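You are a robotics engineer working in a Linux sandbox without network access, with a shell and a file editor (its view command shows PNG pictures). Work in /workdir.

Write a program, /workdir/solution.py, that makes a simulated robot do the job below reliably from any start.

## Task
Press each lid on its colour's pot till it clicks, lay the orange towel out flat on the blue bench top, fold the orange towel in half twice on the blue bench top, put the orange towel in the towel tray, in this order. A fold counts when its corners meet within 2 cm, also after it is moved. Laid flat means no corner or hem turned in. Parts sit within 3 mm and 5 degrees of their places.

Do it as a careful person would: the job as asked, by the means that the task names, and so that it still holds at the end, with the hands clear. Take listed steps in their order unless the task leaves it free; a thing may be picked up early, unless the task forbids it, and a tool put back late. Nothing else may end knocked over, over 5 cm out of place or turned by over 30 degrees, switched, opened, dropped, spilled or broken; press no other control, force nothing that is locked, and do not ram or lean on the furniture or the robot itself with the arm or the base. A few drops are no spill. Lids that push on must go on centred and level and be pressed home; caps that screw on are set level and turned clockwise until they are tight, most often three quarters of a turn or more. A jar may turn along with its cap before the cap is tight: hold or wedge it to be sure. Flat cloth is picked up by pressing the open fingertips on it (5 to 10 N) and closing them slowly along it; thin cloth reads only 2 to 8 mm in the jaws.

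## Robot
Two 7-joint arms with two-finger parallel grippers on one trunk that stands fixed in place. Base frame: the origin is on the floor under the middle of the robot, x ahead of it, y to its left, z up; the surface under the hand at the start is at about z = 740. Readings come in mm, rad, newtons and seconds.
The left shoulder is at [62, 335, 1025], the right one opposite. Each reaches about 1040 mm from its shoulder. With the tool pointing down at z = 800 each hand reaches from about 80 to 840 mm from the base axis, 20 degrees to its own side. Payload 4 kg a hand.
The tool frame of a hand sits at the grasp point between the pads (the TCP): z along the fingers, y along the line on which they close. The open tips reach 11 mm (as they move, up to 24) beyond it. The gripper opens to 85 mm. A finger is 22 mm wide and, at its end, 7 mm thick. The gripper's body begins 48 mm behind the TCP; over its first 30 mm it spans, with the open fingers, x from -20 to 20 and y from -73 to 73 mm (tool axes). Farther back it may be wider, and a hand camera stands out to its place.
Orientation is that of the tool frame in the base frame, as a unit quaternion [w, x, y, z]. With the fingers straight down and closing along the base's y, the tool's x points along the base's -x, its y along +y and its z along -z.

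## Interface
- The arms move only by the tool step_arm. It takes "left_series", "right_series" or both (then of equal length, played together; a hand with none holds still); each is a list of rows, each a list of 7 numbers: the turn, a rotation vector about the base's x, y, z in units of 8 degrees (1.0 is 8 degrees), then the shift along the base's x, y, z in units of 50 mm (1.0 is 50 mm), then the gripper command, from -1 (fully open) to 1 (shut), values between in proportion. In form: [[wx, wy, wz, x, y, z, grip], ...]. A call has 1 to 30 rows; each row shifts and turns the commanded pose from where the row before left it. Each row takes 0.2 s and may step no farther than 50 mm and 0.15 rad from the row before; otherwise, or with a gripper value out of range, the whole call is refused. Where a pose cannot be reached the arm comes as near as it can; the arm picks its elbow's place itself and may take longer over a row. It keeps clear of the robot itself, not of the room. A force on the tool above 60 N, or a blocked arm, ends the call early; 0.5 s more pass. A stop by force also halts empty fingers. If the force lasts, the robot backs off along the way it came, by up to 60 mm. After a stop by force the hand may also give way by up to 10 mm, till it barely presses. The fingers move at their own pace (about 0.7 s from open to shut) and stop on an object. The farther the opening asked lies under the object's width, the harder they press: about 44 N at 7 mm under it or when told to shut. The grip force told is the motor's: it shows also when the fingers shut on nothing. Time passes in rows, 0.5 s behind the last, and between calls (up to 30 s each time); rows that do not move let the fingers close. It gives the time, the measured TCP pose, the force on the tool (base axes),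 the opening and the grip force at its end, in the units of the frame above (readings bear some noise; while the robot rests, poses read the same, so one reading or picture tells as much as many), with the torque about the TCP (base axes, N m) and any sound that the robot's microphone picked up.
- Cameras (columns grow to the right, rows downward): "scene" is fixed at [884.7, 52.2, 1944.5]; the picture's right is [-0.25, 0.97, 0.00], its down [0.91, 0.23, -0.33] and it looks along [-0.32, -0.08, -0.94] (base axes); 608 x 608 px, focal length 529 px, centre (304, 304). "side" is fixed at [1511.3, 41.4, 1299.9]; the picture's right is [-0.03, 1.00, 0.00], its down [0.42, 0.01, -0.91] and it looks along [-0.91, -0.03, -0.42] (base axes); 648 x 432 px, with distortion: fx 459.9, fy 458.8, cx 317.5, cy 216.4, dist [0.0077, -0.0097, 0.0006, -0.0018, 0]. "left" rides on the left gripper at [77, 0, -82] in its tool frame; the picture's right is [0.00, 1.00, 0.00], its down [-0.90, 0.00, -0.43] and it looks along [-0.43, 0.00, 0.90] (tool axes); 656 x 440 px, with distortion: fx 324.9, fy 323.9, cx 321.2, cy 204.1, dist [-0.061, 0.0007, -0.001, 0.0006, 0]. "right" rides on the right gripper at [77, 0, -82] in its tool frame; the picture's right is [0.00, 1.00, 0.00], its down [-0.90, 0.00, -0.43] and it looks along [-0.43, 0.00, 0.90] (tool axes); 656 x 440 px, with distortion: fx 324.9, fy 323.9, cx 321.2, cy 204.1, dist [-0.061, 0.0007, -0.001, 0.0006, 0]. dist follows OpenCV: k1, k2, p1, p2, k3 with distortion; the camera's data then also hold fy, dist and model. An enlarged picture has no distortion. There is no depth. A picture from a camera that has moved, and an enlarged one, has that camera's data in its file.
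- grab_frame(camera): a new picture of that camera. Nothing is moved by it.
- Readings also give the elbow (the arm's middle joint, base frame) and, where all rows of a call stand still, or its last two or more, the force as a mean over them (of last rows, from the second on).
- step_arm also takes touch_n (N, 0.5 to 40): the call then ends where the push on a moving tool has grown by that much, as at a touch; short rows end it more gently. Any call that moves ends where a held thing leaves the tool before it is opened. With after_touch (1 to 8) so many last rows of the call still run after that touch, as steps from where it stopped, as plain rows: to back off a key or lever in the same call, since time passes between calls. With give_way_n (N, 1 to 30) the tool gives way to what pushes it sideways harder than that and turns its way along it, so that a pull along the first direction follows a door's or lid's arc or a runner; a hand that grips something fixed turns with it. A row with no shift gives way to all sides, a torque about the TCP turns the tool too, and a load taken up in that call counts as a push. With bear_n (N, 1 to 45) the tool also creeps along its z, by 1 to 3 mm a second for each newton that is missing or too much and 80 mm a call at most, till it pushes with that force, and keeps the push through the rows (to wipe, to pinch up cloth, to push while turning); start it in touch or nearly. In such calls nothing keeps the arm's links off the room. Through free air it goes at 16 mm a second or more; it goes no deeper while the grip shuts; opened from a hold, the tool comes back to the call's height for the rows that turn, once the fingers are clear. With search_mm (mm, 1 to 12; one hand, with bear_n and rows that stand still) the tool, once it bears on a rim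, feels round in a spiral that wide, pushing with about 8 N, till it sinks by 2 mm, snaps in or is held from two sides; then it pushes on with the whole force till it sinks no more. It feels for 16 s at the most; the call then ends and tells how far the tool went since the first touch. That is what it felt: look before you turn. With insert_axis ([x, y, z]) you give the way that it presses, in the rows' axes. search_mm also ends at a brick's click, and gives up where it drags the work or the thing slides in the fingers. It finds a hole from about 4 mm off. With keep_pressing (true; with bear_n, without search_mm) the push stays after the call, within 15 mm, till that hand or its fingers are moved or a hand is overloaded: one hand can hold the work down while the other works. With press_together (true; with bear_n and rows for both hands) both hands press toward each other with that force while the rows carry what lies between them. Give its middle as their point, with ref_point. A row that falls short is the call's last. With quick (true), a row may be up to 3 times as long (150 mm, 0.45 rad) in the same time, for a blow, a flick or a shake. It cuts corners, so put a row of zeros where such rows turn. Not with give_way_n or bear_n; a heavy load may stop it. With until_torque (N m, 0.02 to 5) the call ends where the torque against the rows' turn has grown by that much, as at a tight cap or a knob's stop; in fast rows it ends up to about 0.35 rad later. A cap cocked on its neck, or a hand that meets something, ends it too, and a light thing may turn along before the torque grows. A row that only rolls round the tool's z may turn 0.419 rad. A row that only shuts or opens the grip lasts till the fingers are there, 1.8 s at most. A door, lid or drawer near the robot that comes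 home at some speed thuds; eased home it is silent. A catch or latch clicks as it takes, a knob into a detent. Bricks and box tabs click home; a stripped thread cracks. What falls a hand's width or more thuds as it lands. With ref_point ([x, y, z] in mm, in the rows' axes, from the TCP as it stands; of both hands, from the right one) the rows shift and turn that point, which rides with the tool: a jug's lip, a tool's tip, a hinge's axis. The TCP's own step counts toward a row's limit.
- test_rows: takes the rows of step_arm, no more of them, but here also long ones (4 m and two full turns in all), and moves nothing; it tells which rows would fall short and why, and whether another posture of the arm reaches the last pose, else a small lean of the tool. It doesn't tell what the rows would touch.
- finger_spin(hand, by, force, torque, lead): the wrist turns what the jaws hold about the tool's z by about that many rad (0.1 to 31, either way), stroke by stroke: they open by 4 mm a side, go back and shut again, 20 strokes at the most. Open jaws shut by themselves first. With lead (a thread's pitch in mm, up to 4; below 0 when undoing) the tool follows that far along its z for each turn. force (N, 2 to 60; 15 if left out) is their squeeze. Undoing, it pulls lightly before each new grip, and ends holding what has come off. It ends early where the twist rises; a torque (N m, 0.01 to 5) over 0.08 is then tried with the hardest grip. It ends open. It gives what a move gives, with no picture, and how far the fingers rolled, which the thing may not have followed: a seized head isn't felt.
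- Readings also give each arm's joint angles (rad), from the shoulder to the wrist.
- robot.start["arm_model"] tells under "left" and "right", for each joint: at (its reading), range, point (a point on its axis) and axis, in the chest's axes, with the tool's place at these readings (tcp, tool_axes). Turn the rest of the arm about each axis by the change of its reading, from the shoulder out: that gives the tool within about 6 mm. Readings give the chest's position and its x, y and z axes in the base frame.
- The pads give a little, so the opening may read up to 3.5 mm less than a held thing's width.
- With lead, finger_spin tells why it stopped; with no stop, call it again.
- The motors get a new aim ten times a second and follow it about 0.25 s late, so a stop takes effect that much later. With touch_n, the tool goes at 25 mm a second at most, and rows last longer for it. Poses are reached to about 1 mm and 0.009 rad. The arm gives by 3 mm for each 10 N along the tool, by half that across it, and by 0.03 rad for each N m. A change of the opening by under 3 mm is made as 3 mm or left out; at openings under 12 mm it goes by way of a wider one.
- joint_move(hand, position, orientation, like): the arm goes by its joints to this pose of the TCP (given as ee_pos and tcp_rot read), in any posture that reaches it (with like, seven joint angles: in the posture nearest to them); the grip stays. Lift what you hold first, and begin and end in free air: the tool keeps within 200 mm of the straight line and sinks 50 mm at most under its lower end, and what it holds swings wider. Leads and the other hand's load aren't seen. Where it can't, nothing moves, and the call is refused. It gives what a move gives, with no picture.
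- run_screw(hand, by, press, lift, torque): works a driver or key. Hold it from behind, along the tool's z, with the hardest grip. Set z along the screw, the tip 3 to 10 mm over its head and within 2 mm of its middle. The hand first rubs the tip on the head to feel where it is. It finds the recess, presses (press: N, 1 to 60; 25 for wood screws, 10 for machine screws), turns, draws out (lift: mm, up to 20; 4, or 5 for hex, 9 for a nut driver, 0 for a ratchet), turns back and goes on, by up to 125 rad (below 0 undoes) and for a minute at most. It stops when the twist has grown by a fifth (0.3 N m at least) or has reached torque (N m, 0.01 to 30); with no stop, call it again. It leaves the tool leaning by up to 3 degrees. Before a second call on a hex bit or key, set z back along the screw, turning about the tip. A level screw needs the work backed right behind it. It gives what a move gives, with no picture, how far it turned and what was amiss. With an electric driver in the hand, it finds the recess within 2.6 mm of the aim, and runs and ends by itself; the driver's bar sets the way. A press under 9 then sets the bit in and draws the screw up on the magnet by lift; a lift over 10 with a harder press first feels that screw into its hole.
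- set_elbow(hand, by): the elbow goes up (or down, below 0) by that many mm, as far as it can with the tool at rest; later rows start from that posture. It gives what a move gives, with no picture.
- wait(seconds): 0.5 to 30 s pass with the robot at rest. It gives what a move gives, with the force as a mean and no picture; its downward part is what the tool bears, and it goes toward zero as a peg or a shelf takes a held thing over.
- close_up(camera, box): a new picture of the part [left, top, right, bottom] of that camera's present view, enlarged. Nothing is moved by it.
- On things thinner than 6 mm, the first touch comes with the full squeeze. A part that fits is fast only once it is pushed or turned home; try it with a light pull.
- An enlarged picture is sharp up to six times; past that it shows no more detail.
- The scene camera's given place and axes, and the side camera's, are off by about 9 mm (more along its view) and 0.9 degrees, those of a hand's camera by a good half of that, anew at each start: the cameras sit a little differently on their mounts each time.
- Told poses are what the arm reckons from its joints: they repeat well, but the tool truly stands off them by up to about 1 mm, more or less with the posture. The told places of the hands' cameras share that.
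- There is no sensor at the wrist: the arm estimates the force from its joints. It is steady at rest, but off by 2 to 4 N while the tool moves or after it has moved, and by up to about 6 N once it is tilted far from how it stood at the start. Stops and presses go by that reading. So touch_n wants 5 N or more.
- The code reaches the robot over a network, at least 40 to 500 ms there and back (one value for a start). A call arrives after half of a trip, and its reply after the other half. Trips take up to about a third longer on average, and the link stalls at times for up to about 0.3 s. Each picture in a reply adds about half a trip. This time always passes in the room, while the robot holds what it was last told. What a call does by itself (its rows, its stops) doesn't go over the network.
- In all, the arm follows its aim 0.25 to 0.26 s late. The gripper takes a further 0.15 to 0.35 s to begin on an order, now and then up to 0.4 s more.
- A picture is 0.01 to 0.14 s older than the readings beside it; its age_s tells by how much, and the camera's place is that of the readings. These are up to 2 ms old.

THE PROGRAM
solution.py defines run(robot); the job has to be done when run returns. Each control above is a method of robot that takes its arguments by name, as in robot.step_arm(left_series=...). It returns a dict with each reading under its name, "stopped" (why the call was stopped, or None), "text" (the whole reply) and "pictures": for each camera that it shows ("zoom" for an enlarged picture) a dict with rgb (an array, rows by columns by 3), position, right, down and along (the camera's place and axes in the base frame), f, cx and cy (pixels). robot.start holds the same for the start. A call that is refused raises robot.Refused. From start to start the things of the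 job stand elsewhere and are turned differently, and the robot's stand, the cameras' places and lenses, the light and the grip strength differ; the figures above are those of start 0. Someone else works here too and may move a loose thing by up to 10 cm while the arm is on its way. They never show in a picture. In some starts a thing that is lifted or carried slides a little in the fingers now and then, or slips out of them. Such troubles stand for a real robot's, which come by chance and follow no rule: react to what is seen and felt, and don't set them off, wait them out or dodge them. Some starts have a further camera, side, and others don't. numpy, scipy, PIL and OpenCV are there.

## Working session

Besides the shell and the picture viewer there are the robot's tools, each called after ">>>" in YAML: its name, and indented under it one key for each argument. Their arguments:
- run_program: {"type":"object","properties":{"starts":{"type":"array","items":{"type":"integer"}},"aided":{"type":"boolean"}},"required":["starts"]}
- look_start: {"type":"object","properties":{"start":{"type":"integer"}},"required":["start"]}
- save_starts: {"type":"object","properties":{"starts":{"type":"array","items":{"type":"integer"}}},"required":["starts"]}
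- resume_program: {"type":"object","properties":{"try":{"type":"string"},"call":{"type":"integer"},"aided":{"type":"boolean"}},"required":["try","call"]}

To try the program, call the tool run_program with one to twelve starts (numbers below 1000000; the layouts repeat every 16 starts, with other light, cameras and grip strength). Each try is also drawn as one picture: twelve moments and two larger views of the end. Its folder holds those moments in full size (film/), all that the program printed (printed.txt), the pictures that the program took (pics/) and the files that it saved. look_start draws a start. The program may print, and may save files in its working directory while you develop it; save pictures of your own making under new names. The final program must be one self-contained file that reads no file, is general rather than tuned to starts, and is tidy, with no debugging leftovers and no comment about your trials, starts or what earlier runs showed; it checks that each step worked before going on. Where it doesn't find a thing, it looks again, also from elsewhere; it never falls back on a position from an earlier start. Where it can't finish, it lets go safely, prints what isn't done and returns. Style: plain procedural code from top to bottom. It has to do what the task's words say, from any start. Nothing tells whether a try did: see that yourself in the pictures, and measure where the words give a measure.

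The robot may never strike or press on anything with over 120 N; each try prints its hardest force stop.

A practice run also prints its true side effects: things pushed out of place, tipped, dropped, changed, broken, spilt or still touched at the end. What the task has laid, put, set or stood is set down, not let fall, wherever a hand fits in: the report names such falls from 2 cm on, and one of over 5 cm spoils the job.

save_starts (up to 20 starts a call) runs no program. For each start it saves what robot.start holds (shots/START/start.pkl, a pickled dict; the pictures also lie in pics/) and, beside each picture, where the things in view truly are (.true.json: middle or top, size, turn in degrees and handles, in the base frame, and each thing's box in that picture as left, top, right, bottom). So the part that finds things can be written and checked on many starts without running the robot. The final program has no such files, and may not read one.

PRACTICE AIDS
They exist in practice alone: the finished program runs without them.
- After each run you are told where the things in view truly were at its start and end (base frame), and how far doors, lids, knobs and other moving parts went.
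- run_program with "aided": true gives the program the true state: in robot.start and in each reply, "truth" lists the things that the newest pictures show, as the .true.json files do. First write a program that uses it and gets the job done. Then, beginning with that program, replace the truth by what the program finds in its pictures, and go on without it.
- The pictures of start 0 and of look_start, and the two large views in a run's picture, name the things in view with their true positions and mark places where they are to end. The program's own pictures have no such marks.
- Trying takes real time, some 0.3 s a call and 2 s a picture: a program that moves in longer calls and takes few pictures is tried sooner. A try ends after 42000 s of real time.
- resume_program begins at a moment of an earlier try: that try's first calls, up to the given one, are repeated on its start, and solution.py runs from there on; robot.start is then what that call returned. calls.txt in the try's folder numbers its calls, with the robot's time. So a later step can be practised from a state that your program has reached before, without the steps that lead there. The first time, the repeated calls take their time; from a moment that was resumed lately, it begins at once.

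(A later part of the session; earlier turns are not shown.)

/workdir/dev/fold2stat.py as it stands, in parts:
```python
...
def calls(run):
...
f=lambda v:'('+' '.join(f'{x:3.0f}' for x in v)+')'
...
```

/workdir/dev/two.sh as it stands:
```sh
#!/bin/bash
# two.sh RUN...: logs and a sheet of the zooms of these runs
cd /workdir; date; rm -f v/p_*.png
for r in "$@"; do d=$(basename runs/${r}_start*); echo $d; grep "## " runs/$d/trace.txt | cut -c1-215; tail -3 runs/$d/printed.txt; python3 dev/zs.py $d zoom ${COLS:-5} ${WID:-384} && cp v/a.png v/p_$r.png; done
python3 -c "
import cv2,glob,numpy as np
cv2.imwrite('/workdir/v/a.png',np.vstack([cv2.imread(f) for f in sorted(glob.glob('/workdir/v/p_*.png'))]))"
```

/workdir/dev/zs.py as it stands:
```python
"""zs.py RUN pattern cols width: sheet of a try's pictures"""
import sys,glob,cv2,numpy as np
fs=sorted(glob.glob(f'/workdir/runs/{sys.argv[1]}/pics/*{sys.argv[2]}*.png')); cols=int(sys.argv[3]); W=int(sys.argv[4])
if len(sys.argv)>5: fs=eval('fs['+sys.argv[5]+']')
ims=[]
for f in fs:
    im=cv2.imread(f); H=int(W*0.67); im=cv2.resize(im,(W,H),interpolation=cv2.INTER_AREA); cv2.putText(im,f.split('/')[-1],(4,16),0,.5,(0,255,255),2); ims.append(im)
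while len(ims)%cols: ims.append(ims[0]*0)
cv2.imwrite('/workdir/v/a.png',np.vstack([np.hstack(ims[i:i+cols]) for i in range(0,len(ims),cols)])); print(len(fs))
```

>>> resume_program:
  try: "097_start140"
  call: 389
  aided: true

```text
start 140: the program ran to its end; ended at 883 s after 12 calls; force stops 0; side effects: none; picture: runs/102_start140/film.png
truly, at the start (base frame, mm): red pot lid middle [489.0, -456.0, 746.0], turned -20.0 degrees; yellow pot lid middle [777.0, -409.0, 746.0], turned 74.0 degrees; green pot lid middle [696.0, -499.0, 746.0], turned 34.0 degrees; purple pot lid middle [593.0, -612.0, 746.0], turned -123.0 degrees; orange towel middle [624.0, -56.0, 758.0], its own corners [[622.0, -83.0, 741.0], [691.0, -140.0, 758.0], [723.0, -34.0, 741.0], [560.0, 68.0, 741.0]], 24% lying open; blue bench top top [730.0, -50.0, 740.0], turned -90.0 degrees; tray top [666.0, 261.0, 744.0], turned -96.0 degrees; towel tray middle [666.0, 261.0, 757.0], turned -96.0 degrees
truly, at the end (base frame, mm): red pot lid middle [456.0, -350.0, 783.0], turned -6.0 degrees; yellow pot lid middle [532.0, -350.0, 783.0], turned 78.0 degrees; green pot lid middle [608.0, -350.0, 783.0], turned 49.0 degrees; purple pot lid middle [684.0, -350.0, 783.0], turned -96.0 degrees; orange towel middle [509.0, -40.0, 742.0], its own corners [[404.0, -188.0, 742.0], [405.0, 106.0, 744.0], [407.0, 104.0, 742.0], [407.0, -189.0, 741.0]], 51% lying open; blue bench top top [730.0, -50.0, 740.0], turned -90.0 degrees; tray top [666.0, 261.0, 744.0], turned -96.0 degrees; towel tray middle [666.0, 261.0, 757.0], turned -96.0 degrees
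```

>>> resume_program:
  try: "097_start140"
  call: 389
  aided: true

```text
start 140: the program ran to its end; ended at 933 s after 45 calls; force stops 0; side effects: none; picture: runs/103_start140/film.png
truly, at the start (base frame, mm): red pot lid middle [489.0, -456.0, 746.0], turned -20.0 degrees; yellow pot lid middle [777.0, -409.0, 746.0], turned 74.0 degrees; green pot lid middle [696.0, -499.0, 746.0], turned 34.0 degrees; purple pot lid middle [593.0, -612.0, 746.0], turned -123.0 degrees; orange towel middle [624.0, -56.0, 758.0], its own corners [[622.0, -83.0, 741.0], [691.0, -140.0, 758.0], [723.0, -34.0, 741.0], [560.0, 68.0, 741.0]], 24% lying open; blue bench top top [730.0, -50.0, 740.0], turned -90.0 degrees; tray top [666.0, 261.0, 744.0], turned -96.0 degrees; towel tray middle [666.0, 261.0, 757.0], turned -96.0 degrees
truly, at the end (base frame, mm): red pot lid middle [456.0, -350.0, 783.0], turned -6.0 degrees; yellow pot lid middle [532.0, -350.0, 783.0], turned 78.0 degrees; green pot lid middle [608.0, -350.0, 783.0], turned 49.0 degrees; purple pot lid middle [684.0, -350.0, 783.0], turned -96.0 degrees; orange towel middle [506.0, -121.0, 746.0], its own corners [[403.0, -184.0, 742.0], [400.0, -194.0, 754.0], [401.0, -186.0, 761.0], [406.0, -185.0, 741.0]], 24% lying open; blue bench top top [730.0, -50.0, 740.0], turned -90.0 degrees; tray top [666.0, 261.0, 744.0], turned -96.0 degrees
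```

```bash
cd /workdir && bash dev/two.sh 102 103; grep -h '!!' runs/10[23]_*/trace.txt | cut -c1-200
```

```text
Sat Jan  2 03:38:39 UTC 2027
102_start140
## LG start tip (393 -555 247) T (404 -188   2) B (407 -189   1) b (407 104   2) t (405 106   4) most 295 85.3 85.3
## shape [511. -43.] -90 [293.7 216.7] [1.9 2.1] [0.7 0.7 3.9 4.4] 1.3
## LOST [' "solution.py", line 1496, in take_edges\n    hover({hand: sweep_poses(hand, *edges[hand])[0] for hand in empty})\n    ~~~~~^^^^^^^^^^^^^^^^^^^^^^^^^^^^^^^^^^^^^^^^^^^^^^^^^^^^^^^^^^^^^^\n  ', ' "solution.
103_start140
## LG start tip (393 -555 247) T (404 -188   2) B (407 -189   1) b (407 104   2) t (405 106   4) most 295 85.3 85.3
## shape [511. -43.] -90 [293.7 216.7] [1.9 2.1] [0.7 0.7 3.9 4.4] 1.3
## edge was [416.8 103.7]
## edge is [416.8 104.7]
## pinched left [618.  79.] w 2.3 g 23.7 lean 6 twist 98
## pinched right [417. 105.] w 4.3 g 24.4 lean 6 twist -180
## layers left 2.3 0.0
## layers right 4.3 0.0
## LG held tip (417  63  32) T (403 -186   2) B (406 -187   1) b (409  64  31) t (407  65  38) most 255 4.3 2.3
## LG arc 0 tip (415  44  48) T (403 -186   2) B (406 -187   1) b (407  45  46) t (404  45  52) most 238 4.3 2.3
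## LG arc 1 tip (416  10  84) T (403 -186   2) B (406 -187   1) b (408  11  82) t (405  11  89) most 217 4.3 2.3
## LG arc 2 tip (416 -41 104) T (403 -186   2) B (406 -187   1) b (408 -40 102) t (405 -39 108) most 183 4.3 2.3
## LG arc 3 tip (416 -91  91) T (403 -184   2) B (406 -186   1) b (409 -90  89) t (405 -89  95) most 135 4.3 2.3
## LG arc 4 tip (416 -129  50) T (403 -184   2) B (406 -186   1) b (408 -128  48) t (405 -127  54) most 79 4.3 2.3
## LG arc 5 tip (416 -149  11) T (401 -180   3) B (405 -182   1) b (408 -148  12) t (406 -147  18) most 39 4.3 35.1
## LG open tip (416 -179  17) T (402 -182   2) B (406 -184   1) b (399 -158  20) t (398 -178  21) most 33 60.3 35.1
## LG wiped tip (416 -224  10) T (403 -184   2) B (406 -185   1) b (408 -200  11) t (401 -198   8) most 19 60.3 35.1
## LG up tip (416 -224  60) T (403 -184   2) B (406 -185   1) b (401 -186  21) t (400 -194  14) most 21 60.3 35.1
## shape [ 509. -120.] -2 [216.8 133.8] [13.9  8.4] [1.4 2.5 0.5 4.3] 2.4
10
     !! right hand out of reach, approached as far as the arm can: row 15 (row 15: the arm would meet the other arm; short by 21.0 mm and 0.017 rad)
     !! left hand out of reach, approached as far as the arm can: row 1
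     !! right hand out of reach, approached as far as the arm can: row 1
     !! right hand out of reach, approached as far as the arm can: row 1 (row 1: the arm would meet the other arm; short by 21.0 mm and 0.017 rad)
     !! right hand out of reach, approached as far as the arm can: row 1 (row 1: the arm would meet the other arm; short by 38.0 mm and 0.0 rad)
     !! stopped in row 4 (left hand): the force on the tool changed by as much as was asked; the commanded pose now lies on the row's line, as far along as the tool gotTraceback (most recent call last):
  File "/workdir/dev/zs.py", line 9, in <module>
    cv2.imwrite('/workdir/v/a.png',np.vstack([np.hstack(ims[i:i+cols]) for i in range(0,len(ims),cols)])); print(len(fs))
                                   ~~~~~~~~~^^^^^^^^^^^^^^^^^^^^^^^^^^^^^^^^^^^^^^^^^^^^^^^^^^^^^^^^^^^^
    return _nx.concatenate(arrs, 0, dtype=dtype, casting=casting)
           ~~~~~~~~~~~~~~~^^^^^^^^^^^^^^^^^^^^^^^^^^^^^^^^^^^^^^^
ValueError: need at least one array to concatenate
```

View /workdir/v/a.png

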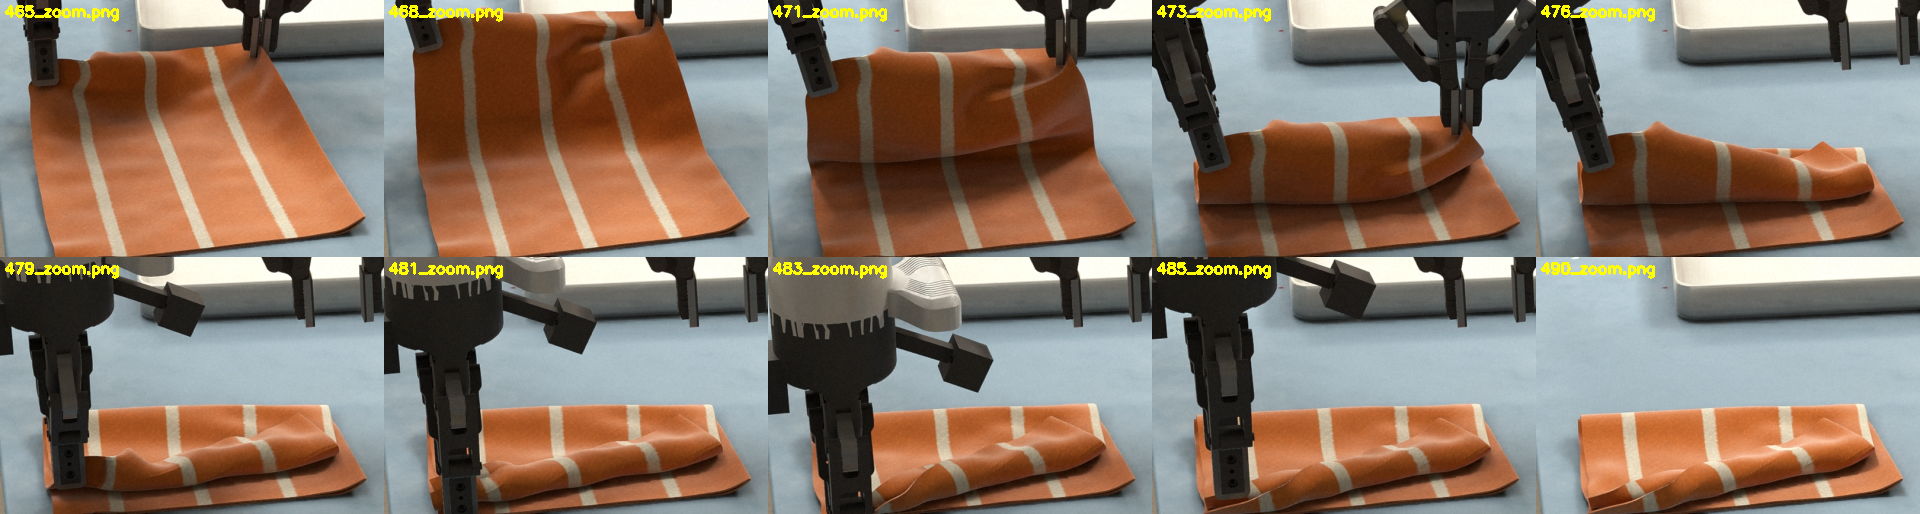

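```bash
cd /workdir && cat > dev/fold1stat.py <<'EOF'
import sys,glob,re,numpy as np
sys.path.insert(0,'/workdir/dev')
from fold2stat import calls,f
for run in sorted(glob.glob('/workdir/runs/'+sys.argv[1])):
    C=calls(run)
    for i,c in enumerate(C):
        if any(n=='STAGE flat' for n in c['notes']):
            o=c['tw']; near=list(np.argsort(o[:,0])[:2]); far=[3-k for k in near]
            if o[near[0],1]>o[near[1],1]: near=near[::-1]; far=far[::-1]
            along=(o[far].mean(0)-o[near].mean(0))[:2]; L=np.linalg.norm(along); along/=L; ac=np.array([-along[1],along[0]])
            mid={'right':(o[near[0]]+o[far[0]])[:2]/2,'left':(o[near[1]]+o[far[1]])[:2]/2}
            line=f"{run[-12:]}@{c['n']} L {L:.0f} ang {np.degrees(np.arctan2(along[1],along[0])):.0f} x {o[:,0].mean():.0f} z {o[:,2].round().astype(int).tolist()}"
            for d in C[i+1:]:
                for n in d['notes']:
                    m=re.match(r'pinched (\w+) \[(.*?)\] w ([\d.]+) g ([\d.]+) lean (\d+) twist (\S+)',n)
                    if m:
                        p=np.array(m[2].split(),float)-mid[m[1]]; q=d['tw']; tip=d['P'][m[1][0]][0][:2]; k=0 if m[1]=='right' else 1
                        line+=f"\n     {m[1][0]} aim {p@along:4.0f} {p@ac:4.0f} w {m[3]} lean {m[5]} near moved {(q[near[k]]-o[near[k]])[:2]@along:4.0f} far moved {(q[far[k]]-o[far[k]])[:2]@along:4.0f}"
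                N=' '.join(d['notes'])
                if 'STAGE fold1' in N:
                    q=d['tw']; line+=f"\n     => R far-near {f(q[far[0]]-q[near[0]])} L {f(q[far[1]]-q[near[1]])}"; break
                if 'LOST' in N: line+=' LOST'; break
            print(line)
EOF
python3 dev/fold1stat.py '097_*'; python3 dev/fold1stat.py '080_*' | cut -c1-120
```

```text
097_start131@274 L 434 ang 2 x 522 z [1, 3, 3, 11]
     l aim    7  -24 w 2.0 lean 4 near moved   15 far moved  -24
     r aim    8   13 w 2.3 lean 4 near moved   24 far moved   -9
     => R far-near ( 18  38   0) L ( 32  24   2)
097_start131@393 L 429 ang 2 x 519 z [1, 3, 1, 12]
     l aim   10  -22 w 0.8 lean 4 near moved   16 far moved  -12
     r aim    9   12 w 2.3 lean 4 near moved   23 far moved  -11 LOST
097_start131@461 L 434 ang -1 x 520 z [1, 1, 1, 1]
     l aim   -1  -22 w 2.3 lean 4 near moved   35 far moved  -17
     r aim   -3   17 w 2.3 lean 4 near moved   15 far moved  -15
     => R far-near (  1 -34   0) L (-36 -31   4)
097_start133@225 L 432 ang 0 x 521 z [12, 6, 1, 2]
     l aim   -3  -16 w 2.3 lean 4 near moved   19 far moved  -16
     r aim   -2   20 w 2.3 lean 4 near moved   18 far moved  -18
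     => R far-near (  5   1  -2) L (  5   1  -1)
097_start134@385 L 430 ang 1 x 523 z [1, 3, 1, 11]
     l aim   -6  -15 w 1.9 lean 4 near moved   20 far moved  -17
     r aim   -1   19 w 2.4 lean 4 near moved   20 far moved  -16
     => R far-near (  4   3  -3) L ( -5  14 -10)
097_start135@248 L 433 ang 0 x 553 z [12, 2, 1, 3]
     l aim    0  -21 w 2.5 lean 4 near moved   20 far moved  -16
     r aim    1   17 w 2.5 lean 4 near moved   19 far moved  -18
     => R far-near (  4  -2  -5) L (  3  -3  -1)
097_start136@233 L 436 ang -0 x 524 z [3, 1, 1, 2]
     l aim   -3  -20 w 2.4 lean 4 near moved   17 far moved  -17
     r aim   -5   18 w 2.4 lean 4 near moved   18 far moved  -22
     => R far-near (  6  -1  -3) L (  4  -2  -2)
097_start136@440 L 434 ang 0 x 524 z [1, 1, 4, 1]
     l aim    4  -19 w 2.4 lean 4 near moved   22 far moved  -14
     r aim    5   13 w 2.4 lean 4 near moved   21 far moved  -14
     => R far-near (  9  -3  -1) L (  5   0   0)
097_start137@230 L 435 ang 1 x 557 z [5, 8, 1, 1]
     l aim   -2  -20 w 2.4 lean 4 near moved   17 far moved  -19
     r aim   -2   16 w 2.0 lean 4 near moved   19 far moved  -18
     => R far-near (  4  -1  -1) L (  1   1  -1)
097_start138@288 L 434 ang -1 x 608 z [4, 5, 1, 1]
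     l aim   -3  -18 w 2.3 lean 4 near moved   18 far moved  -17
     r aim   -3   21 w 2.3 lean 4 near moved   18 far moved  -21
     => R far-near (  3  -2  -1) L (  1  -2  -1)
097_start138@464 L 426 ang 1 x 601 z [1, 1, 4, 10]
     l aim   11  -18 w 2.3 lean 4 near moved   23 far moved  -19
     r aim   10   17 w 2.3 lean 4 near moved   21 far moved  -14
     => R far-near (  6  19   1) L ( 19  19   0)
097_start139@386 L 429 ang -1 x 527 z [1, 6, 3, 21]
     l aim   -5  -17 w 2.4 lean 4 near moved   19 far moved  -21
     r aim  -11   15 w 2.4 lean 4 near moved   19 far moved  -19
     => R far-near ( -3 -12 -18) L (  4  -3  -1)
097_start140@219 L 433 ang 0 x 606 z [11, 1, 1, 1]
     l aim   -6  -19 w 2.3 lean 4 near moved   17 far moved  -19
     r aim   -3   16 w 2.3 lean 4 near moved   18 far moved  -18
     => R far-near (  5  -2  -1) L (  0  -2  -1)
097_start140@370 L 433 ang -0 x 604 z [1, 3, 1, 12]
     l aim    5  -19 w 2.3 lean 4 near moved   20 far moved  -14
     r aim    7   13 w 2.3 lean 4 near moved   23 far moved  -13
     => R far-near (  3  -1  -1) L (  2  -2  -2)
097_start141@232 L 433 ang 1 x 607 z [1, 1, 8, 1]
     l aim    7  -21 w 2.3 lean 4 near moved   22 far moved  -19
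     r aim    7   16 w 2.3 lean 4 near moved   23 far moved  -11
     => R far-near (  5  19   0) L ( 18  19   0)
097_start141@372 L 429 ang -1 x 605 z [1, 1, 14, 1]
     l aim   10  -18 w 2.3 lean 4 near moved   23 far moved  -31
     r aim    7   17 w 2.3 lean 4 near moved   23 far moved  -12
     => R far-near (  0   8   0) L ( 18  12   1)
097_start142@227 L 435 ang -0 x 521 z [5, 1, 1, 3]
     l aim    9  -20 w 2.1 lean 4 near moved   27 far moved  -11
     r aim    6   19 w 2.4 lean 4 near moved   23 far moved  -31
     => R far-near ( 34 -20   4) L (  7 -21  -4)
097_start142@342 L 434 ang -0 x 522 z [6, 3, 4, 2]
     l aim   -1  -19 w 2.4 lean 4 near moved   20 far moved  -16
     r aim   -2   19 w 2.4 lean 4 near moved   20 far moved  -18
     => R far-near (  6   0  -2) L (  4   0  -4)
097_start143@210 L 430 ang -1 x 554 z [16, 3, 1, 3]
     l aim   -3  -16 w 2.3 lean 4 near moved   15 far moved  -17
     r aim   -3   21 w 0.0 lean 4 near moved   19 far moved  -20 LOST
097_start143@273 L 431 ang 0 x 556 z [16, 3, 1, 3]
     l aim   -6  -16 w 2.3 lean 4 near moved   17 far moved  -19
     r aim   -4   22 w 2.0 lean 4 near moved   19 far moved  -14
     => R far-near (  5  -4  -3) L (  1  -5  -1)
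097_start143@471 L 436 ang -0 x 557 z [1, 1, 1, 5]
     l aim   -6  -11 w 2.3 lean 4 near moved   18 far moved  -21
     r aim   -7   22 w 2.0 lean 4 near moved   17 far moved  -19
     => R far-near (-34  28   4) L (  1  25   6)
080_start112@287 L 434 ang -1 x 556 z [7, 2, 1, 2]
     l aim   -4  -17 w 2.4 lean 4 near moved   17 far moved  -18
     r aim   -3   20 w 2.0 lean 4 near moved   18 far moved  -21
     => R far-near (  6  -4  -4) L (  3  -3  -1)
080_start113@241 L 435 ang -0 x 557 z [14, 1, 1, 2]
     l aim   -3  -25 w 2.4 lean 4 near moved   20 far moved  -19
     r aim   -1   12 w 2.4 lean 4 near moved   19 far moved  -19
     => R far-near (  3   3  -1) L (  3  -2  -1)
080_start114@193 L 433 ang 1 x 558 z [1, 1, 7, 3]
     l aim   -3  -21 w 1.9 lean 4 near moved   18 far moved  -18
     r aim   -2   18 w 2.6 lean 4 near moved   18 far moved  -18
     => R far-near (  2   4  -7) L (  1   3  -2)
080_start114@419 L 435 ang -0 x 557 z [6, 7, 1, 1]
     l aim    7  -20 w 1.9 lean 4 near moved   23 far moved  -12
     r aim    6   18 w 2.6 lean 4 near moved   22 far moved  -13
     => R far-near (  4  -4  -3) L (  2  -1  -7)
080_start115@275 L 435 ang 2 x 521 z [1, 2, 1, 7]
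     l aim    5  -15 w 2.5 lean 4 near moved   22 far moved  -13
     r aim    4   17 w 2.5 lean 4 near moved   22 far moved  -13
     => R far-near (  9   7   0) L (  9   8  -2)
080_start120@396 L 432 ang -2 x 524 z [1, 3, 1, 1]
     l aim    3  -19 w 2.4 lean 4 near moved   19 far moved  -14
     r aim    5   17 w 2.4 lean 4 near moved   21 far moved  -13
     => R far-near (  6  -8   0) L (  2  -4  -3)
080_start122@273 L 424 ang 2 x 606 z [1, 3, 20, 24]
     l aim    9  -13 w 2.3 lean 4 near moved   20 far moved  -10
     r aim   10   13 w 2.3 lean 4 near moved   20 far moved  -14
     => R far-near (  0   9   0) L (  3   8  -3)
080_start124@222 L 432 ang 1 x 606 z [15, 1, 1, 2]
     l aim   -7  -16 w 2.2 lean 4 near moved   16 far moved  -20
     r aim   -2   20 w 2.2 lean 4 near moved   17 far moved  -19
     => R far-near (  0  -1  -3) L ( -1   2  -2)
080_start125@269 L 435 ang -1 x 606 z [1, 2, 1, 3]
     l aim   -4  -20 w 2.3 lean 4 near moved   17 far moved  -19
     r aim   -3   15 w 2.3 lean 4 near moved   20 far moved  -19
     => R far-near (  3  -6  -3) L (  3  -5  -2)
```

```bash
cd /workdir && cat > dev/centrestat.py <<'EOF'
import sys,glob,re,numpy as np
sys.path.insert(0,'/workdir/dev')
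from fold2stat import calls,f
for g in sys.argv[1:]:
 for run in sorted(glob.glob('/workdir/runs/'+g)):
    C=calls(run)
    for i,c in enumerate(C):
        if any(n=='STAGE flat' for n in c['notes']):
            o=c['tw']; near=list(np.argsort(o[:,0])[:2]); far=[3-k for k in near]
            if o[near[0],1]>o[near[1],1]: near=near[::-1]; far=far[::-1]
            sh=[n for n in c['notes'] if n.startswith('shape')][-1]
            v=[float(x) for x in re.findall(r'-?\d+\.?\d*',sh)]; cen=np.array(v[:2])
            along=(o[far].mean(0)-o[near].mean(0))[:2]; along/=np.linalg.norm(along)
            good=[(o[k][:2]-cen)@along+(217.5 if k in near else -217.5) for k in range(4) if o[k][2]<4]
            true=cen+along*np.median(good); aims=[]
            for d in C[i+1:i+14]:
                for n in d['notes']:
                    m=re.match(r'pinched (\w+) \[(.*?)\]',n)
                    if m: aims.append(round((np.array(m[2].split(),float)-true)@along))
            print(run[-12:],c['n'],'shape centre - true %.1f'%-np.median(good),np.round(good),'len',v[3],'stripe',aims,'near ids',near)
EOF
python3 dev/centrestat.py '097_*' '080_*'
```

```text
097_start131 274 shape centre - true -1.5 [-3.  3.  2.] len 432.4 stripe [8, 3] near ids [np.int64(0), np.int64(1)]
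097_start131 393 shape centre - true 3.6 [-4.  5. -4.] len 431.4 stripe [14, 7] near ids [np.int64(0), np.int64(1)]
097_start131 461 shape centre - true 2.5 [-1. -4. -5.  3.] len 432.9 stripe [-3, 1] near ids [np.int64(3), np.int64(2)]
097_start133 225 shape centre - true -1.0 [ 2. -0.] len 431.5 stripe [-3, -4] near ids [np.int64(3), np.int64(2)]
097_start134 385 shape centre - true 4.0 [ 0. -6. -4.] len 432.6 stripe [2, -2] near ids [np.int64(2), np.int64(3)]
097_start135 248 shape centre - true 3.5 [-4. -2. -4.] len 433.0 stripe [0, 0] near ids [np.int64(3), np.int64(2)]
097_start136 233 shape centre - true -1.2 [ 3.  0.  2. -0.] len 433.3 stripe [-3, -5] near ids [np.int64(3), np.int64(2)]
097_start136 440 shape centre - true -1.5 [6. 1. 1.] len 431.0 stripe [6, 5] near ids [np.int64(1), np.int64(0)]
097_start137 230 shape centre - true -0.0 [ 1. -1.] len 433.8 stripe [-1, -4] near ids [np.int64(3), np.int64(2)]
097_start138 288 shape centre - true -2.0 [1. 3.] len 432.2 stripe [-4, -3] near ids [np.int64(3), np.int64(2)]
097_start138 464 shape centre - true -2.0 [-1.  5.] len 429.8 stripe [8, 3] near ids [np.int64(0), np.int64(1)]
097_start139 386 shape centre - true -1.5 [3. 0.] len 432.9 stripe [-6, -4] near ids [np.int64(3), np.int64(2)]
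097_start140 219 shape centre - true -3.3 [ 3.  5. -0.] len 432.2 stripe [-5, -8] near ids [np.int64(3), np.int64(2)]
097_start140 370 shape centre - true -0.7 [ 1.  2. -1.] len 431.6 stripe [5, 6] near ids [np.int64(0), np.int64(1)]
097_start141 232 shape centre - true 2.2 [-2.  2. -4.] len 429.7 stripe [11, 6] near ids [np.int64(0), np.int64(1)]
097_start141 372 shape centre - true 0.6 [ 5. -1. -1.] len 429.4 stripe [7, 9] near ids [np.int64(0), np.int64(1)]
097_start142 227 shape centre - true 0.5 [-0.  1. -4.] len 431.8 stripe [7, 6] near ids [np.int64(1), np.int64(0)]
097_start142 342 shape centre - true 2.0 [-2. -2.] len 431.0 stripe [0, -1] near ids [np.int64(3), np.int64(2)]
097_start143 210 shape centre - true -5.0 [1. 5. 5.] len 430.9 stripe [-5, -7] near ids [np.int64(3), np.int64(2)]
097_start143 273 shape centre - true -3.5 [4. 6. 4.] len 431.5 stripe [-4, -6] near ids [np.int64(3), np.int64(2)]
097_start143 471 shape centre - true -6.7 [7. 6. 7.] len 430.9 stripe [-7, -7] near ids [np.int64(2), np.int64(3)]
080_start112 287 shape centre - true -1.6 [1. 2. 2.] len 432.8 stripe [-4, -3] near ids [np.int64(3), np.int64(2)]
080_start113 241 shape centre - true -1.3 [ 3.  1. -1.] len 432.6 stripe [-2, -4] near ids [np.int64(3), np.int64(2)]
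080_start114 193 shape centre - true -0.0 [ 0. -4.  1.] len 431.6 stripe [-3, -4] near ids [np.int64(2), np.int64(3)]
080_start114 419 shape centre - true 0.0 [-0. -0.] len 432.6 stripe [8, 6] near ids [np.int64(1), np.int64(0)]
080_start115 275 shape centre - true -4.4 [0. 4. 4.] len 430.8 stripe [5, 0] near ids [np.int64(0), np.int64(1)]
080_start120 396 shape centre - true -1.4 [ 0.  2.  3. -5.] len 429.1 stripe [-1, 6] near ids [np.int64(1), np.int64(0)]
080_start122 273 shape centre - true -2.4 [-2.  7.] len 428.6 stripe [8, 0] near ids [np.int64(0), np.int64(1)]
080_start124 222 shape centre - true -3.8 [4. 6. 1.] len 431.8 stripe [-6, -7] near ids [np.int64(3), np.int64(2)]
080_start125 269 shape centre - true -0.5 [ 1.  0. -1.  2.] len 430.7 stripe [-5, -2] near ids [np.int64(3), np.int64(2)]
```

```bash
cd /workdir && for r in runs/097_start1{33,34,35,36,37,38,39,40,41,42,43} runs/080_*; do echo $r; grep -E "^## (layers|slack|edge)" $r/trace.txt | tr '\n' ';' | sed 's/## //g' | cut -c1-900; echo; done
```

```text
runs/097_start133
edge was [ 375.9 -165.3];edge is [ 375.9 -169.3];slack [('left', 2.3, 14.9)];layers right 4.6 0.0;layers left 1.9 0.0;layers left 4.9 0.06;

runs/097_start134
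slack [('left', 3.5, 5.9)];slack [('right', 2.4, 5.8)];slack [('left', 1.3, 3.9)];slack [('right', 3.2, 4.0)];edge was [ 375.7 -168.9];edge is [ 375.7 -165.9];slack [('right', 4.0, 14.9), ('left', 2.4, 12.4)];layers right 3.2 0.28;layers left 1.9 0.0;layers left 4.8 0.0;slack [('right', 1.9, 12.5)];

runs/097_start135
slack [('right', 2.9, 3.6)];slack [('left', 2.9, 3.8)];edge was [ 373.8 -166.6];edge is [ 373.8 -163.6];slack [('right', 4.7, 7.8)];layers right 4.0 0.0;layers left 2.5 0.0;slack [('left', 6.8, 9.6)];slack [('left', 5.8, 5.1)];slack [('right', 3.2, 4.7)];

runs/097_start136
edge was [ 371.5 -230.9];edge is [ 371.5 -231.9];layers right 4.9 0.0;layers left 2.4 0.0;edge was [ 373.7 -232.2];edge is [ 373.7 -232.2];layers right 3.2 0.0;layers left 2.4 0.0;layers left 2.4 0.56;slack [('left', 4.9, 3.7)];layers left 4.1 0.0;

runs/097_start137
slack [('left', 2.8, 7.3)];edge was [ 372.9 -166.2];edge is [ 372.9 -166.2];slack [('right', 4.0, 13.7)];layers right 3.2 0.0;layers left 2.0 0.0;layers left 4.4 0.0;

runs/097_start138
edge was [ 415.3 -183.4];edge is [ 415.3 -184.4];slack [('right', 6.5, 15.3), ('left', 3.1, 2.5)];slack [('right', 6.5, 15.7)];slack [('right', 6.0, 15.6)];layers right 6.0 0.41;layers left 2.9 0.0;edge was [ 415.3 -184.4];edge is [ 415.5 -172.4];layers right 8.3 0.0;layers left 2.9 0.0;

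runs/097_start139
slack [('right', 2.4, 6.8)];edge was [ 375.4 -171.4];edge is [ 375.4 -173.4];slack [('left', 2.8, 8.4)];layers right 3.2 0.0;layers left 2.4 0.0;slack [('left', 8.0, 14.0)];slack [('left', 8.4, 12.0)];slack [('left', 8.0, 11.8)];layers left 8.0 0.0;

runs/097_start140
edge was [ 425.2 -196.6];edge is [ 425.2 -197.6];layers right 8.4 0.75;layers left 2.3 0.0;edge was [ 425.2 -197.6];edge is [ 424.9 -186.6];layers right 3.5 0.0;layers left 2.3 0.0;slack [('left', 2.9, 5.5), ('right', 2.9, 6.6)];slack [('left', 2.9, 2.8)];edge was [ 416.1 -190.7];edge is [ 416.1 -189.7];layers right 4.9 0.0;layers left 2.3 0.0;slack [('right', 2.9, 2.7)];

runs/097_start141
slack [('right', 2.8, 1.8)];edge was [ 419.3 -287.1];edge is [ 419.3 -287.1];layers right 3.7 0.0;layers left 2.1 0.0;slack [('right', 2.8, 6.0)];

runs/097_start142
edge was [ 372.6 -197.9];edge is [ 372.7 -195.9];slack [('right', 5.9, 5.9)];layers right 4.9 0.0;layers left 2.4 0.0;

runs/097_start143
slack [('right', 2.9, 8.2)];edge was [ 386.5 -178.5];edge is [ 386.5 -182.5];layers right 11.5 1.0;layers left 2.9 0.0;edge was [ 386.5 -182.5];edge is [ 386.4 -175.5];layers right 3.6 0.25;layers left 2.9 0.0;slack [('left', 4.9, 12.9)];layers left 4.0 0.03;slack [('right', 2.9, 10.7)];

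runs/080_start112
slack [('left', 2.8, 11.7)];

runs/080_start113
slack [('left', 3.3, 14.3)];slack [('left', 2.4, 12.3)];

runs/080_start114
slack [('right', 7.0, 8.3)];

runs/080_start115
slack [('right', 3.1, 4.8)];slack [('right', 2.8, 5.9)];slack [('left', 2.8, 9.1)];

runs/080_start116
slack [('right', 6.0, 9.6)];

runs/080_start117

runs/080_start120

runs/080_start122
slack [('left', 2.9, 3.5), ('right', 3.2, 3.2)];slack [('right', 2.9, 1.9)];slack [('left', 2.9, 3.2)];slack [('left', 2.9, 7.0), ('right', 2.9, 1.9)];

runs/080_start124
slack [('right', 6.3, 3.9), ('left', 3.0, 5.6)];slack [('right', 5.5, 15.0)];slack [('right', 5.5, 14.8)];slack [('left', 5.5, 14.3)];slack [('left', 5.9, 13.3)];

runs/080_start125
slack [('left', 3.2, 11.8)];slack [('right', 2.9, 4.7)];slack [('left', 2.9, 5.3), ('right', 2.9, 5.8)];slack [('left', 2.3, 11.3)];slack [('right', 4.0, 11.8)];

runs/080_start126
slack [('right', 2.9, 4.5)];slack [('left', 2.3, 7.3)];slack [('right', 3.6, 4.2)];slack [('left', 2.9, 4.4)];slack [('right', 4.0, 3.3)];slack [('left', 2.0, 5.5)];

runs/080_start127
```

```bash
cd /workdir && cat dev/shots.py; awk '/^312 /,/^343 /' runs/097_start138/trace.txt | grep -v '^     towel' | cut -c1-170; ls runs/097_start138/pics | tail -40 | head -30
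```

```text
"""shots.py cols width RUN:n[,n...] ..."""
import sys; sys.path.insert(0,'/workdir/dev')
from viz import *
import glob
cols=int(sys.argv[1]); W=int(sys.argv[2]); ims=[]
for item in sys.argv[3:]:
    run,ns=item.split(':'); run=sorted(glob.glob('/workdir/runs/*'+run))[-1]
    for n in ns.split(','):
        im=np.ascontiguousarray(load(f'{run}/shot_{int(n):03d}.pkl')['cam']['rgb'][...,::-1])
        im=cv2.resize(im,(W,int(W*.67)),interpolation=cv2.INTER_AREA); cv2.putText(im,run.split('start')[-1]+':'+n,(4,16),0,.5,(0,255,255),2); ims.append(im)
grid(ims,cols)
312 step snap<take_edges<fold_again left_=1 t=578.9 real=1046
     l [607.4, -152.8, 807.5] F=[-0.2, -3.2, 2.2] w=38.5 g=0.1 q=[0.6, 1.2, -0.2, 0.6, 0.1, 1.3, 0.8]
313 grab view_from<snap<take_edges<fold_again camer=left
## undisturbed 1.0
## undisturbed 1.0
## edge was [ 415.3 -183.4]
## edge is [ 415.3 -184.4]
314 step touch_down<take_edges<fold_again left_=2 right=2 t=580.4 real=1048
     l [607.4, -153.3, 780.1] F=[1.3, -3.3, 0.7] w=38.5 g=0.0 q=[0.6, 1.2, -0.2, 0.6, 0.1, 1.2, 0.8]
     r [416.0, -172.3, 774.9] F=[-1.3, -0.8, 0.8] w=57.2 g=0.1 q=[0.2, 0.7, -0.3, 2.0, 0.4, 0.5, -0.7]
315 step touch_down<take_edges<fold_again left_=4 right=4 touch=6 t=582.1 real=1051
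     l [607.1, -153.2, 765.0] F=[0.6, -1.7, 1.9] w=38.5 g=0.6 q=[0.6, 1.3, -0.2, 0.6, 0.1, 1.2, 0.8]
     r [415.5, -172.8, 761.5] F=[-2.7, -0.9, 3.2] w=57.7 g=0.5 q=[0.2, 0.7, -0.3, 2.1, 0.4, 0.4, -0.8]
     !! stopped in row 4 (right hand): the force on the tool changed by as much as was asked; the commanded pose now lies on the row's line, as far along as the tool got
## REPORT down hems 295 295 sides 4 2 diag 297 293 top 748.0 open 0.51 [[407, -185, 1], [405, 110, 1], [404, 112, 2], [404, -183, 1]]
316 step take_edges<fold_again<see_to_towel left_=18 right=18 bear_=10 t=586.4 real=1071
     l [591.8, -158.1, 766.4] F=[2.4, -2.7, 10.3] w=3.6 g=3.4 q=[0.6, 1.3, -0.3, 0.6, 0.1, 1.2, 0.8]
     r [417.4, -146.6, 766.0] F=[-1.9, -6.2, 10.4] w=8.1 g=17.9 q=[0.1, 0.7, -0.4, 2.1, 0.3, 0.4, -0.7]
## REPORT shut hems 254 257 sides 5 3 diag 257 254 top 764.0 open 0.46 [[410, -148, 2], [419, 106, 1], [418, 109, 2], [407, -148, 6]]
317 step ease_up<take_edges<fold_again left_=6 right=6 t=588.3 real=1081
     l [589.1, -157.5, 772.0] F=[0.4, -3.0, 0.3] w=3.1 g=2.5 q=[0.6, 1.3, -0.3, 0.6, 0.1, 1.3, 0.8]
     r [415.4, -145.9, 775.6] F=[-1.5, -0.5, 0.1] w=6.5 g=15.3 q=[0.1, 0.7, -0.4, 2.0, 0.3, 0.4, -0.7]
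## slack [('right', 6.5, 15.3), ('left', 3.1, 2.5)]
318 step tighten<ease_up<take_edges left_=10 right=10 t=591.4 real=1096
     l [588.9, -157.4, 771.8] F=[2.2, -2.3, 2.0] w=2.9 g=19.7 q=[0.6, 1.3, -0.3, 0.6, 0.1, 1.3, 0.8]
     r [416.0, -145.6, 775.4] F=[-1.6, -1.6, -1.5] w=6.5 g=15.7 q=[0.1, 0.7, -0.4, 2.0, 0.3, 0.4, -0.7]
## slack [('right', 6.5, 15.7)]
319 step tighten<ease_up<take_edges right=10 t=594.3 real=1111
     r [415.5, -145.8, 775.0] F=[-1.9, -1.5, 0.6] w=6.0 g=15.6 q=[0.1, 0.7, -0.4, 2.1, 0.3, 0.4, -0.7]
## slack [('right', 6.0, 15.6)]
320 step tighten<ease_up<take_edges right=10 t=597.5 real=1128
     r [415.0, -146.3, 775.0] F=[-1.4, -0.5, -0.8] w=6.0 g=16.8 q=[0.1, 0.7, -0.4, 2.1, 0.3, 0.4, -0.7]
## pinched right [ 415. -184.] w 6.0 g 16.8 lean 6 twist -180
## pinched left [ 610. -157.] w 2.9 g 19.6 lean 12 twist 82
321 step take_edges<fold_again<see_to_towel left_=3 right=3 t=598.7 real=1134
     l [589.4, -156.8, 796.0] F=[2.0, -1.0, 2.0] w=2.9 g=19.5 q=[0.6, 1.2, -0.3, 0.6, 0.1, 1.3, 0.8]
     r [415.9, -145.9, 796.0] F=[-0.2, 0.2, 1.5] w=6.0 g=16.5 q=[0.1, 0.6, -0.4, 2.0, 0.3, 0.5, -0.7]
## REPORT eased hems 255 258 sides 6 2 diag 257 256 top 794.0 open 0.47 [[410, -146, 31], [421, 107, 1], [420, 109, 2], [407, -146, 36]]
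322 grab side_view<report<take_edges<fold_again camer=side
323 step snap<holds_all_layers<take_edges right=1 t=599.9 real=1141
     r [415.7, -145.8, 795.6] F=[-0.2, 0.4, 1.3] w=6.0 g=16.7 q=[0.1, 0.6, -0.4, 2.0, 0.3, 0.5, -0.7]
324 grab view_from<snap<holds_all_layers<take_edges camer=right
## layers right 6.0 0.41
325 step snap<holds_all_layers<take_edges left_=1 t=601.1 real=1148
     l [589.6, -157.1, 796.2] F=[2.0, -0.7, 2.1] w=2.9 g=20.4 q=[0.6, 1.2, -0.3, 0.6, 0.1, 1.3, 0.8]
326 grab view_from<snap<holds_all_layers<take_edges camer=left
## layers left 2.9 0.0
327 step take_edges<fold_again<see_to_towel left_=3 right=3 t=602.8 real=1157
     l [589.6, -157.8, 771.9] F=[2.0, -3.3, 1.3] w=2.9 g=19.8 q=[0.6, 1.3, -0.3, 0.6, 0.1, 1.3, 0.8]
     r [415.5, -146.0, 772.3] F=[-2.4, 0.1, 3.0] w=6.0 g=16.6 q=[0.2, 0.7, -0.4, 2.1, 0.3, 0.4, -0.7]
328 step leave_holds<take_edges<fold_again right=8 t=605.1 real=1167
     r [414.9, -165.2, 812.4] F=[-3.0, -1.2, -0.8] w=40.3 g=0.1 q=[0.0, 0.6, -0.4, 2.1, 0.3, 0.5, -0.7]
## REPORT released hems 280 283 sides 4 2 diag 281 281 top 770.0 open 0.48 [[404, -172, 1], [421, 107, 1], [420, 109, 2], [407, -174, 2]]
329 step cross<travel right=3 t=606.4 real=1171
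     r [415.4, -172.4, 802.0] F=[0.3, -0.7, -0.3] w=57.2 g=0.0 q=[0.1, 0.6, -0.4, 2.0, 0.3, 0.6, -0.7]
330 step snap<take_edges<fold_again right=1 t=607.3 real=1175
     r [415.5, -172.4, 802.2] F=[0.2, -0.5, -0.1] w=57.2 g=0.0 q=[0.1, 0.6, -0.4, 2.0, 0.3, 0.6, -0.7]
331 grab view_from<snap<take_edges<fold_again camer=right
## edge was [ 415.3 -184.4]
## edge is [ 415.5 -172.4]
332 step touch_down<take_edges<fold_again right=2 t=608.9 real=1181
     r [415.5, -159.8, 775.5] F=[-1.5, -0.5, 1.9] w=57.2 g=0.1 q=[0.2, 0.7, -0.3, 2.0, 0.4, 0.5, -0.8]
333 step touch_down<take_edges<fold_again right=4 touch=6 t=610.8 real=1189
     r [416.1, -160.5, 761.5] F=[-0.8, -1.3, 2.5] w=57.7 g=0.1 q=[0.2, 0.7, -0.3, 2.0, 0.4, 0.4, -0.8]
     !! stopped in row 4 (right hand): the force on the tool changed by as much as was asked; the commanded pose now lies on the row's line, as far along as the tool got
## REPORT down hems 282 284 sides 3 2 diag 284 282 top 770.0 open 0.48 [[403, -174, 1], [421, 107, 1], [420, 109, 2], [406, -175, 1]]
334 step take_edges<fold_again<see_to_towel right=18 bear_=10 t=615.1 real=1210
     r [416.4, -134.6, 766.1] F=[-1.6, -4.8, 8.5] w=8.8 g=19.6 q=[0.2, 0.7, -0.4, 2.0, 0.3, 0.4, -0.8]
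## REPORT shut hems 244 245 sides 2 2 diag 245 244 top 770.0 open 0.46 [[407, -136, 3], [421, 108, 1], [420, 109, 2], [407, -136, 5]]
335 step ease_up<take_edges<fold_again right=6 t=617.0 real=1218
     r [415.5, -134.6, 775.9] F=[-2.1, -0.1, 0.0] w=8.3 g=18.2 q=[0.2, 0.7, -0.4, 2.0, 0.3, 0.4, -0.8]
## pinched right [ 415. -172.] w 8.3 g 18.2 lean 6 twist 180
336 step take_edges<fold_again<see_to_towel left_=3 right=3 t=618.3 real=1223
     l [589.3, -157.5, 796.8] F=[1.2, -1.3, 1.2] w=2.9 g=19.5 q=[0.6, 1.2, -0.3, 0.6, 0.1, 1.3, 0.8]
     r [415.5, -134.7, 795.6] F=[-1.1, -0.9, -0.5] w=8.3 g=18.9 q=[0.1, 0.6, -0.4, 2.0, 0.3, 0.5, -0.8]
## REPORT eased hems 245 248 sides 2 2 diag 246 246 top 794.0 open 0.45 [[405, -135, 33], [421, 107, 1], [420, 109, 2], [406, -136, 35]]
337 grab side_view<report<take_edges<fold_again camer=side
338 step snap<holds_all_layers<take_edges right=1 t=619.5 real=1228
     r [415.3, -134.7, 795.3] F=[-1.1, -0.9, -0.5] w=8.3 g=18.5 q=[0.1, 0.6, -0.4, 2.0, 0.3, 0.5, -0.8]
339 grab view_from<snap<holds_all_layers<take_edges camer=right
## layers right 8.3 0.0
340 step snap<holds_all_layers<take_edges left_=1 t=620.8 real=1235
     l [589.2, -157.2, 796.2] F=[1.2, -1.4, 1.7] w=2.9 g=19.6 q=[0.6, 1.2, -0.3, 0.6, 0.1, 1.3, 0.8]
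341 grab view_from<snap<holds_all_layers<take_edges camer=left
## layers left 2.9 0.0
342 step carry<lay_doubled<fold_again left_=14 right=14 t=624.8 real=1253
     l [575.3, -274.3, 1022.0] F=[-6.6, 0.3, 2.9] w=2.9 g=20.5 q=[0.8, 0.9, -0.2, 0.6, 0.2, 1.1, 0.7]
     r [413.1, -219.6, 1048.4] F=[3.8, -0.3, -1.1] w=8.8 g=18.1 q=[0.7, -0.1, 0.0, 2.0, 0.6, 0.9, -1.1]
## REPORT hanging hems 168 253 sides 315 105 diag 236 298 top 1041.0 open 0.14 [[605, -341, 68], [500, -228, 1], [400, -230, 32], [409, -224, 285]]
343 grab side_view<report<lay_doubled<fold_again camer=side
465_right.json
465_right.png
475_side.json
475_side.png
483_right.json
483_right.png
486_right.json
486_right.png
497_side.json
497_side.png
499_scene.json
499_scene.png
506_left.json
506_left.png
516_left.json
516_left.png
521_left.json
521_left.png
523_right.json
523_right.png
536_left.json
536_left.png
543_left.json
543_left.png
546_left.json
546_left.png
550_right.json
550_right.png
561_right.json
561_right.png
```

```bash
cd /workdir && for s in 138 140 143 134 133; do echo $s; grep -B0 -E "holds_all_layers.*camer=right|side_view<report<take_edges" runs/097_start$s/trace.txt | cut -c1-60| tr '\n' ' '; echo; done; ls runs/097_start138/pics | sed -n '60,130p' | grep png | tr '\n' ' '; sed -n 1,200p dev/tracer.py | head -60
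```

```text
138
322 grab side_view<report<take_edges<fold_again camer=side -- 324 grab view_from<snap<holds_all_layers<take_edges camer=ri -- 337 grab side_view<report<take_edges<fold_again camer=side -- 339 grab view_from<snap<holds_all_layers<take_edges camer=ri 
140
250 grab side_view<report<take_edges<fold_again camer=side -- 252 grab view_from<snap<holds_all_layers<take_edges camer=ri -- 265 grab side_view<report<take_edges<fold_again camer=side -- 267 grab view_from<snap<holds_all_layers<take_edges camer=ri -- 402 grab side_view<report<take_edges<fold_again camer=side -- 404 grab view_from<snap<holds_all_layers<take_edges camer=ri 
143
304 grab side_view<report<take_edges<fold_again camer=side -- 306 grab view_from<snap<holds_all_layers<take_edges camer=ri -- 319 grab side_view<report<take_edges<fold_again camer=side -- 321 grab view_from<snap<holds_all_layers<take_edges camer=ri -- 355 grab side_view<report<take_edges<put_in_tray camer=side 
134
417 grab side_view<report<take_edges<fold_again camer=side -- 419 grab view_from<snap<holds_all_layers<take_edges camer=ri -- 452 grab side_view<report<take_edges<put_in_tray camer=side 
133
257 grab side_view<report<take_edges<fold_again camer=side -- 259 grab view_from<snap<holds_all_layers<take_edges camer=ri -- 292 grab side_view<report<take_edges<put_in_tray camer=side 
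119_right.png 123_right.png 126_right.png 132_right.png 149_right.png 152_right.png 158_right.png 175_right.png 178_right.png 184_right.png 202_left.png 205_left.png 208_left.png 213_right.png 225_left.png 228_left.png 238_side.png 247_left.png 250_left.png 262_side.png 264_scene.png 271_left.png 282_left.png 299_left.png 311_side.png 313_scene.png 320_left.png 331_left.png 335_left.png 337_right.png 351_left.png 356_right.png 358_left.png 367_side.png 369_right.png 371_left.png """Development wrapper: writes each call, its reply and the truth to trace.txt; keeps pictures with their state."""
import numpy as np, time, pickle, sys, builtins, cv2
class Trace:
    def __init__(s,robot):
        s.r=robot; s.start=robot.start; s.Refused=robot.Refused; s.f=open('trace.txt','w',buffering=1); s.n=0; s.t0=time.time(); s.state=robot.start
    def note(s,*a): s.f.write('## '+' '.join(map(str,a))+'\n')
    def __getattr__(s,name):
        def call(**kw):
            try: r=getattr(s.r,name)(**kw)
            except s.Refused as e:
                s.f.write(f'REFUSED {name} {e}\n'); raise
            s.n+=1
            opts={k:(len(v) if k.endswith('series') else v) for k,v in kw.items() if k not in('like','orientation')}
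            fr=sys._getframe(1); who=[]
            while fr and fr.f_code.co_name!='run' and len(who)<4: who.append(fr.f_code.co_name); fr=fr.f_back
            line=f"{s.n} {name[:4]} {'<'.join(w for w in who if w not in('move','<genexpr>'))} {' '.join(f'{k[:5]}={v}' for k,v in opts.items())}"
            if 'time' in r:
                s.state=r
                line+=f" t={r['time']} real={time.time()-s.t0:.0f}"
                for h in('left','right'):
                    if h+'_series' in kw or kw.get('hand')==h: line+=f"\n     {h[0]} {r[h+'_ee_pos']} F={r[h+'_ft_force']} w={r[h+'_gripper_width']} g={r[h+'_grasp_force']} q={np.round(r[h+'_joint angles'],1).tolist()}"
                ex=[l for l in r['text'].split('\n') if not l.startswith(('time','left_','right_','chest')) and 'joints allow' not in l and not l.startswith('stops so far')]
                if ex: line+='\n     !! '+' | '.join(ex)
                for t in r.get('truth',[]):
                    if t['name']=='orange towel':
                        x=f"\n     towel {np.round(t['own_corners']).astype(int).tolist()} open={t['lies_open']} top={t['top_z']}"
                        if x!=getattr(s,'__dict__').get('lt'): line+=x; s.lt=x
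                    elif 'lid' in t['name']:
                        x=(t['centre'],t['tilt'])
                        if x!=s.__dict__.get(t['name']): line+=f"\n     {t['name']} {x}"; s.__dict__[t['name']]=x
            elif name=='test_rows': line+=' '+r['text']
            for c,p in r['pictures'].items():
                q={k:v for k,v in p.items() if k!='rgb'}; q['jpg']=cv2.imencode('.png',p['rgb'])[1]
                pickle.dump(dict(mount=dict(sys._getframe(1).f_globals.get('mount',{})),cam=q,camera=kw.get('camera'),who=who,truth=r.get('truth'),state={k:v for k,v in s.state.items() if k not in('pictures','text')}),open(f'shot_{s.n:03d}.pkl','wb'))
            s.f.write(line+'\n')
            return r
        return call
def load(f):
    d=pickle.load(open(f,'rb')); d['cam']['rgb']=cv2.imdecode(d['cam'].pop('jpg'),1); return d
```

```bash
cd /workdir && python3 dev/shots.py 4 480 097_start138:310,324,331,339 097_start140:252,267,404 097_start134:419 097_start143:306,321 097_start133:259,249 2>&1 | tail -2
```

```text
                  ~~~~^^^^^^^^
FileNotFoundError: [Errno 2] No such file or directory: '/workdir/runs/097_start138/shot_310.pkl'
```

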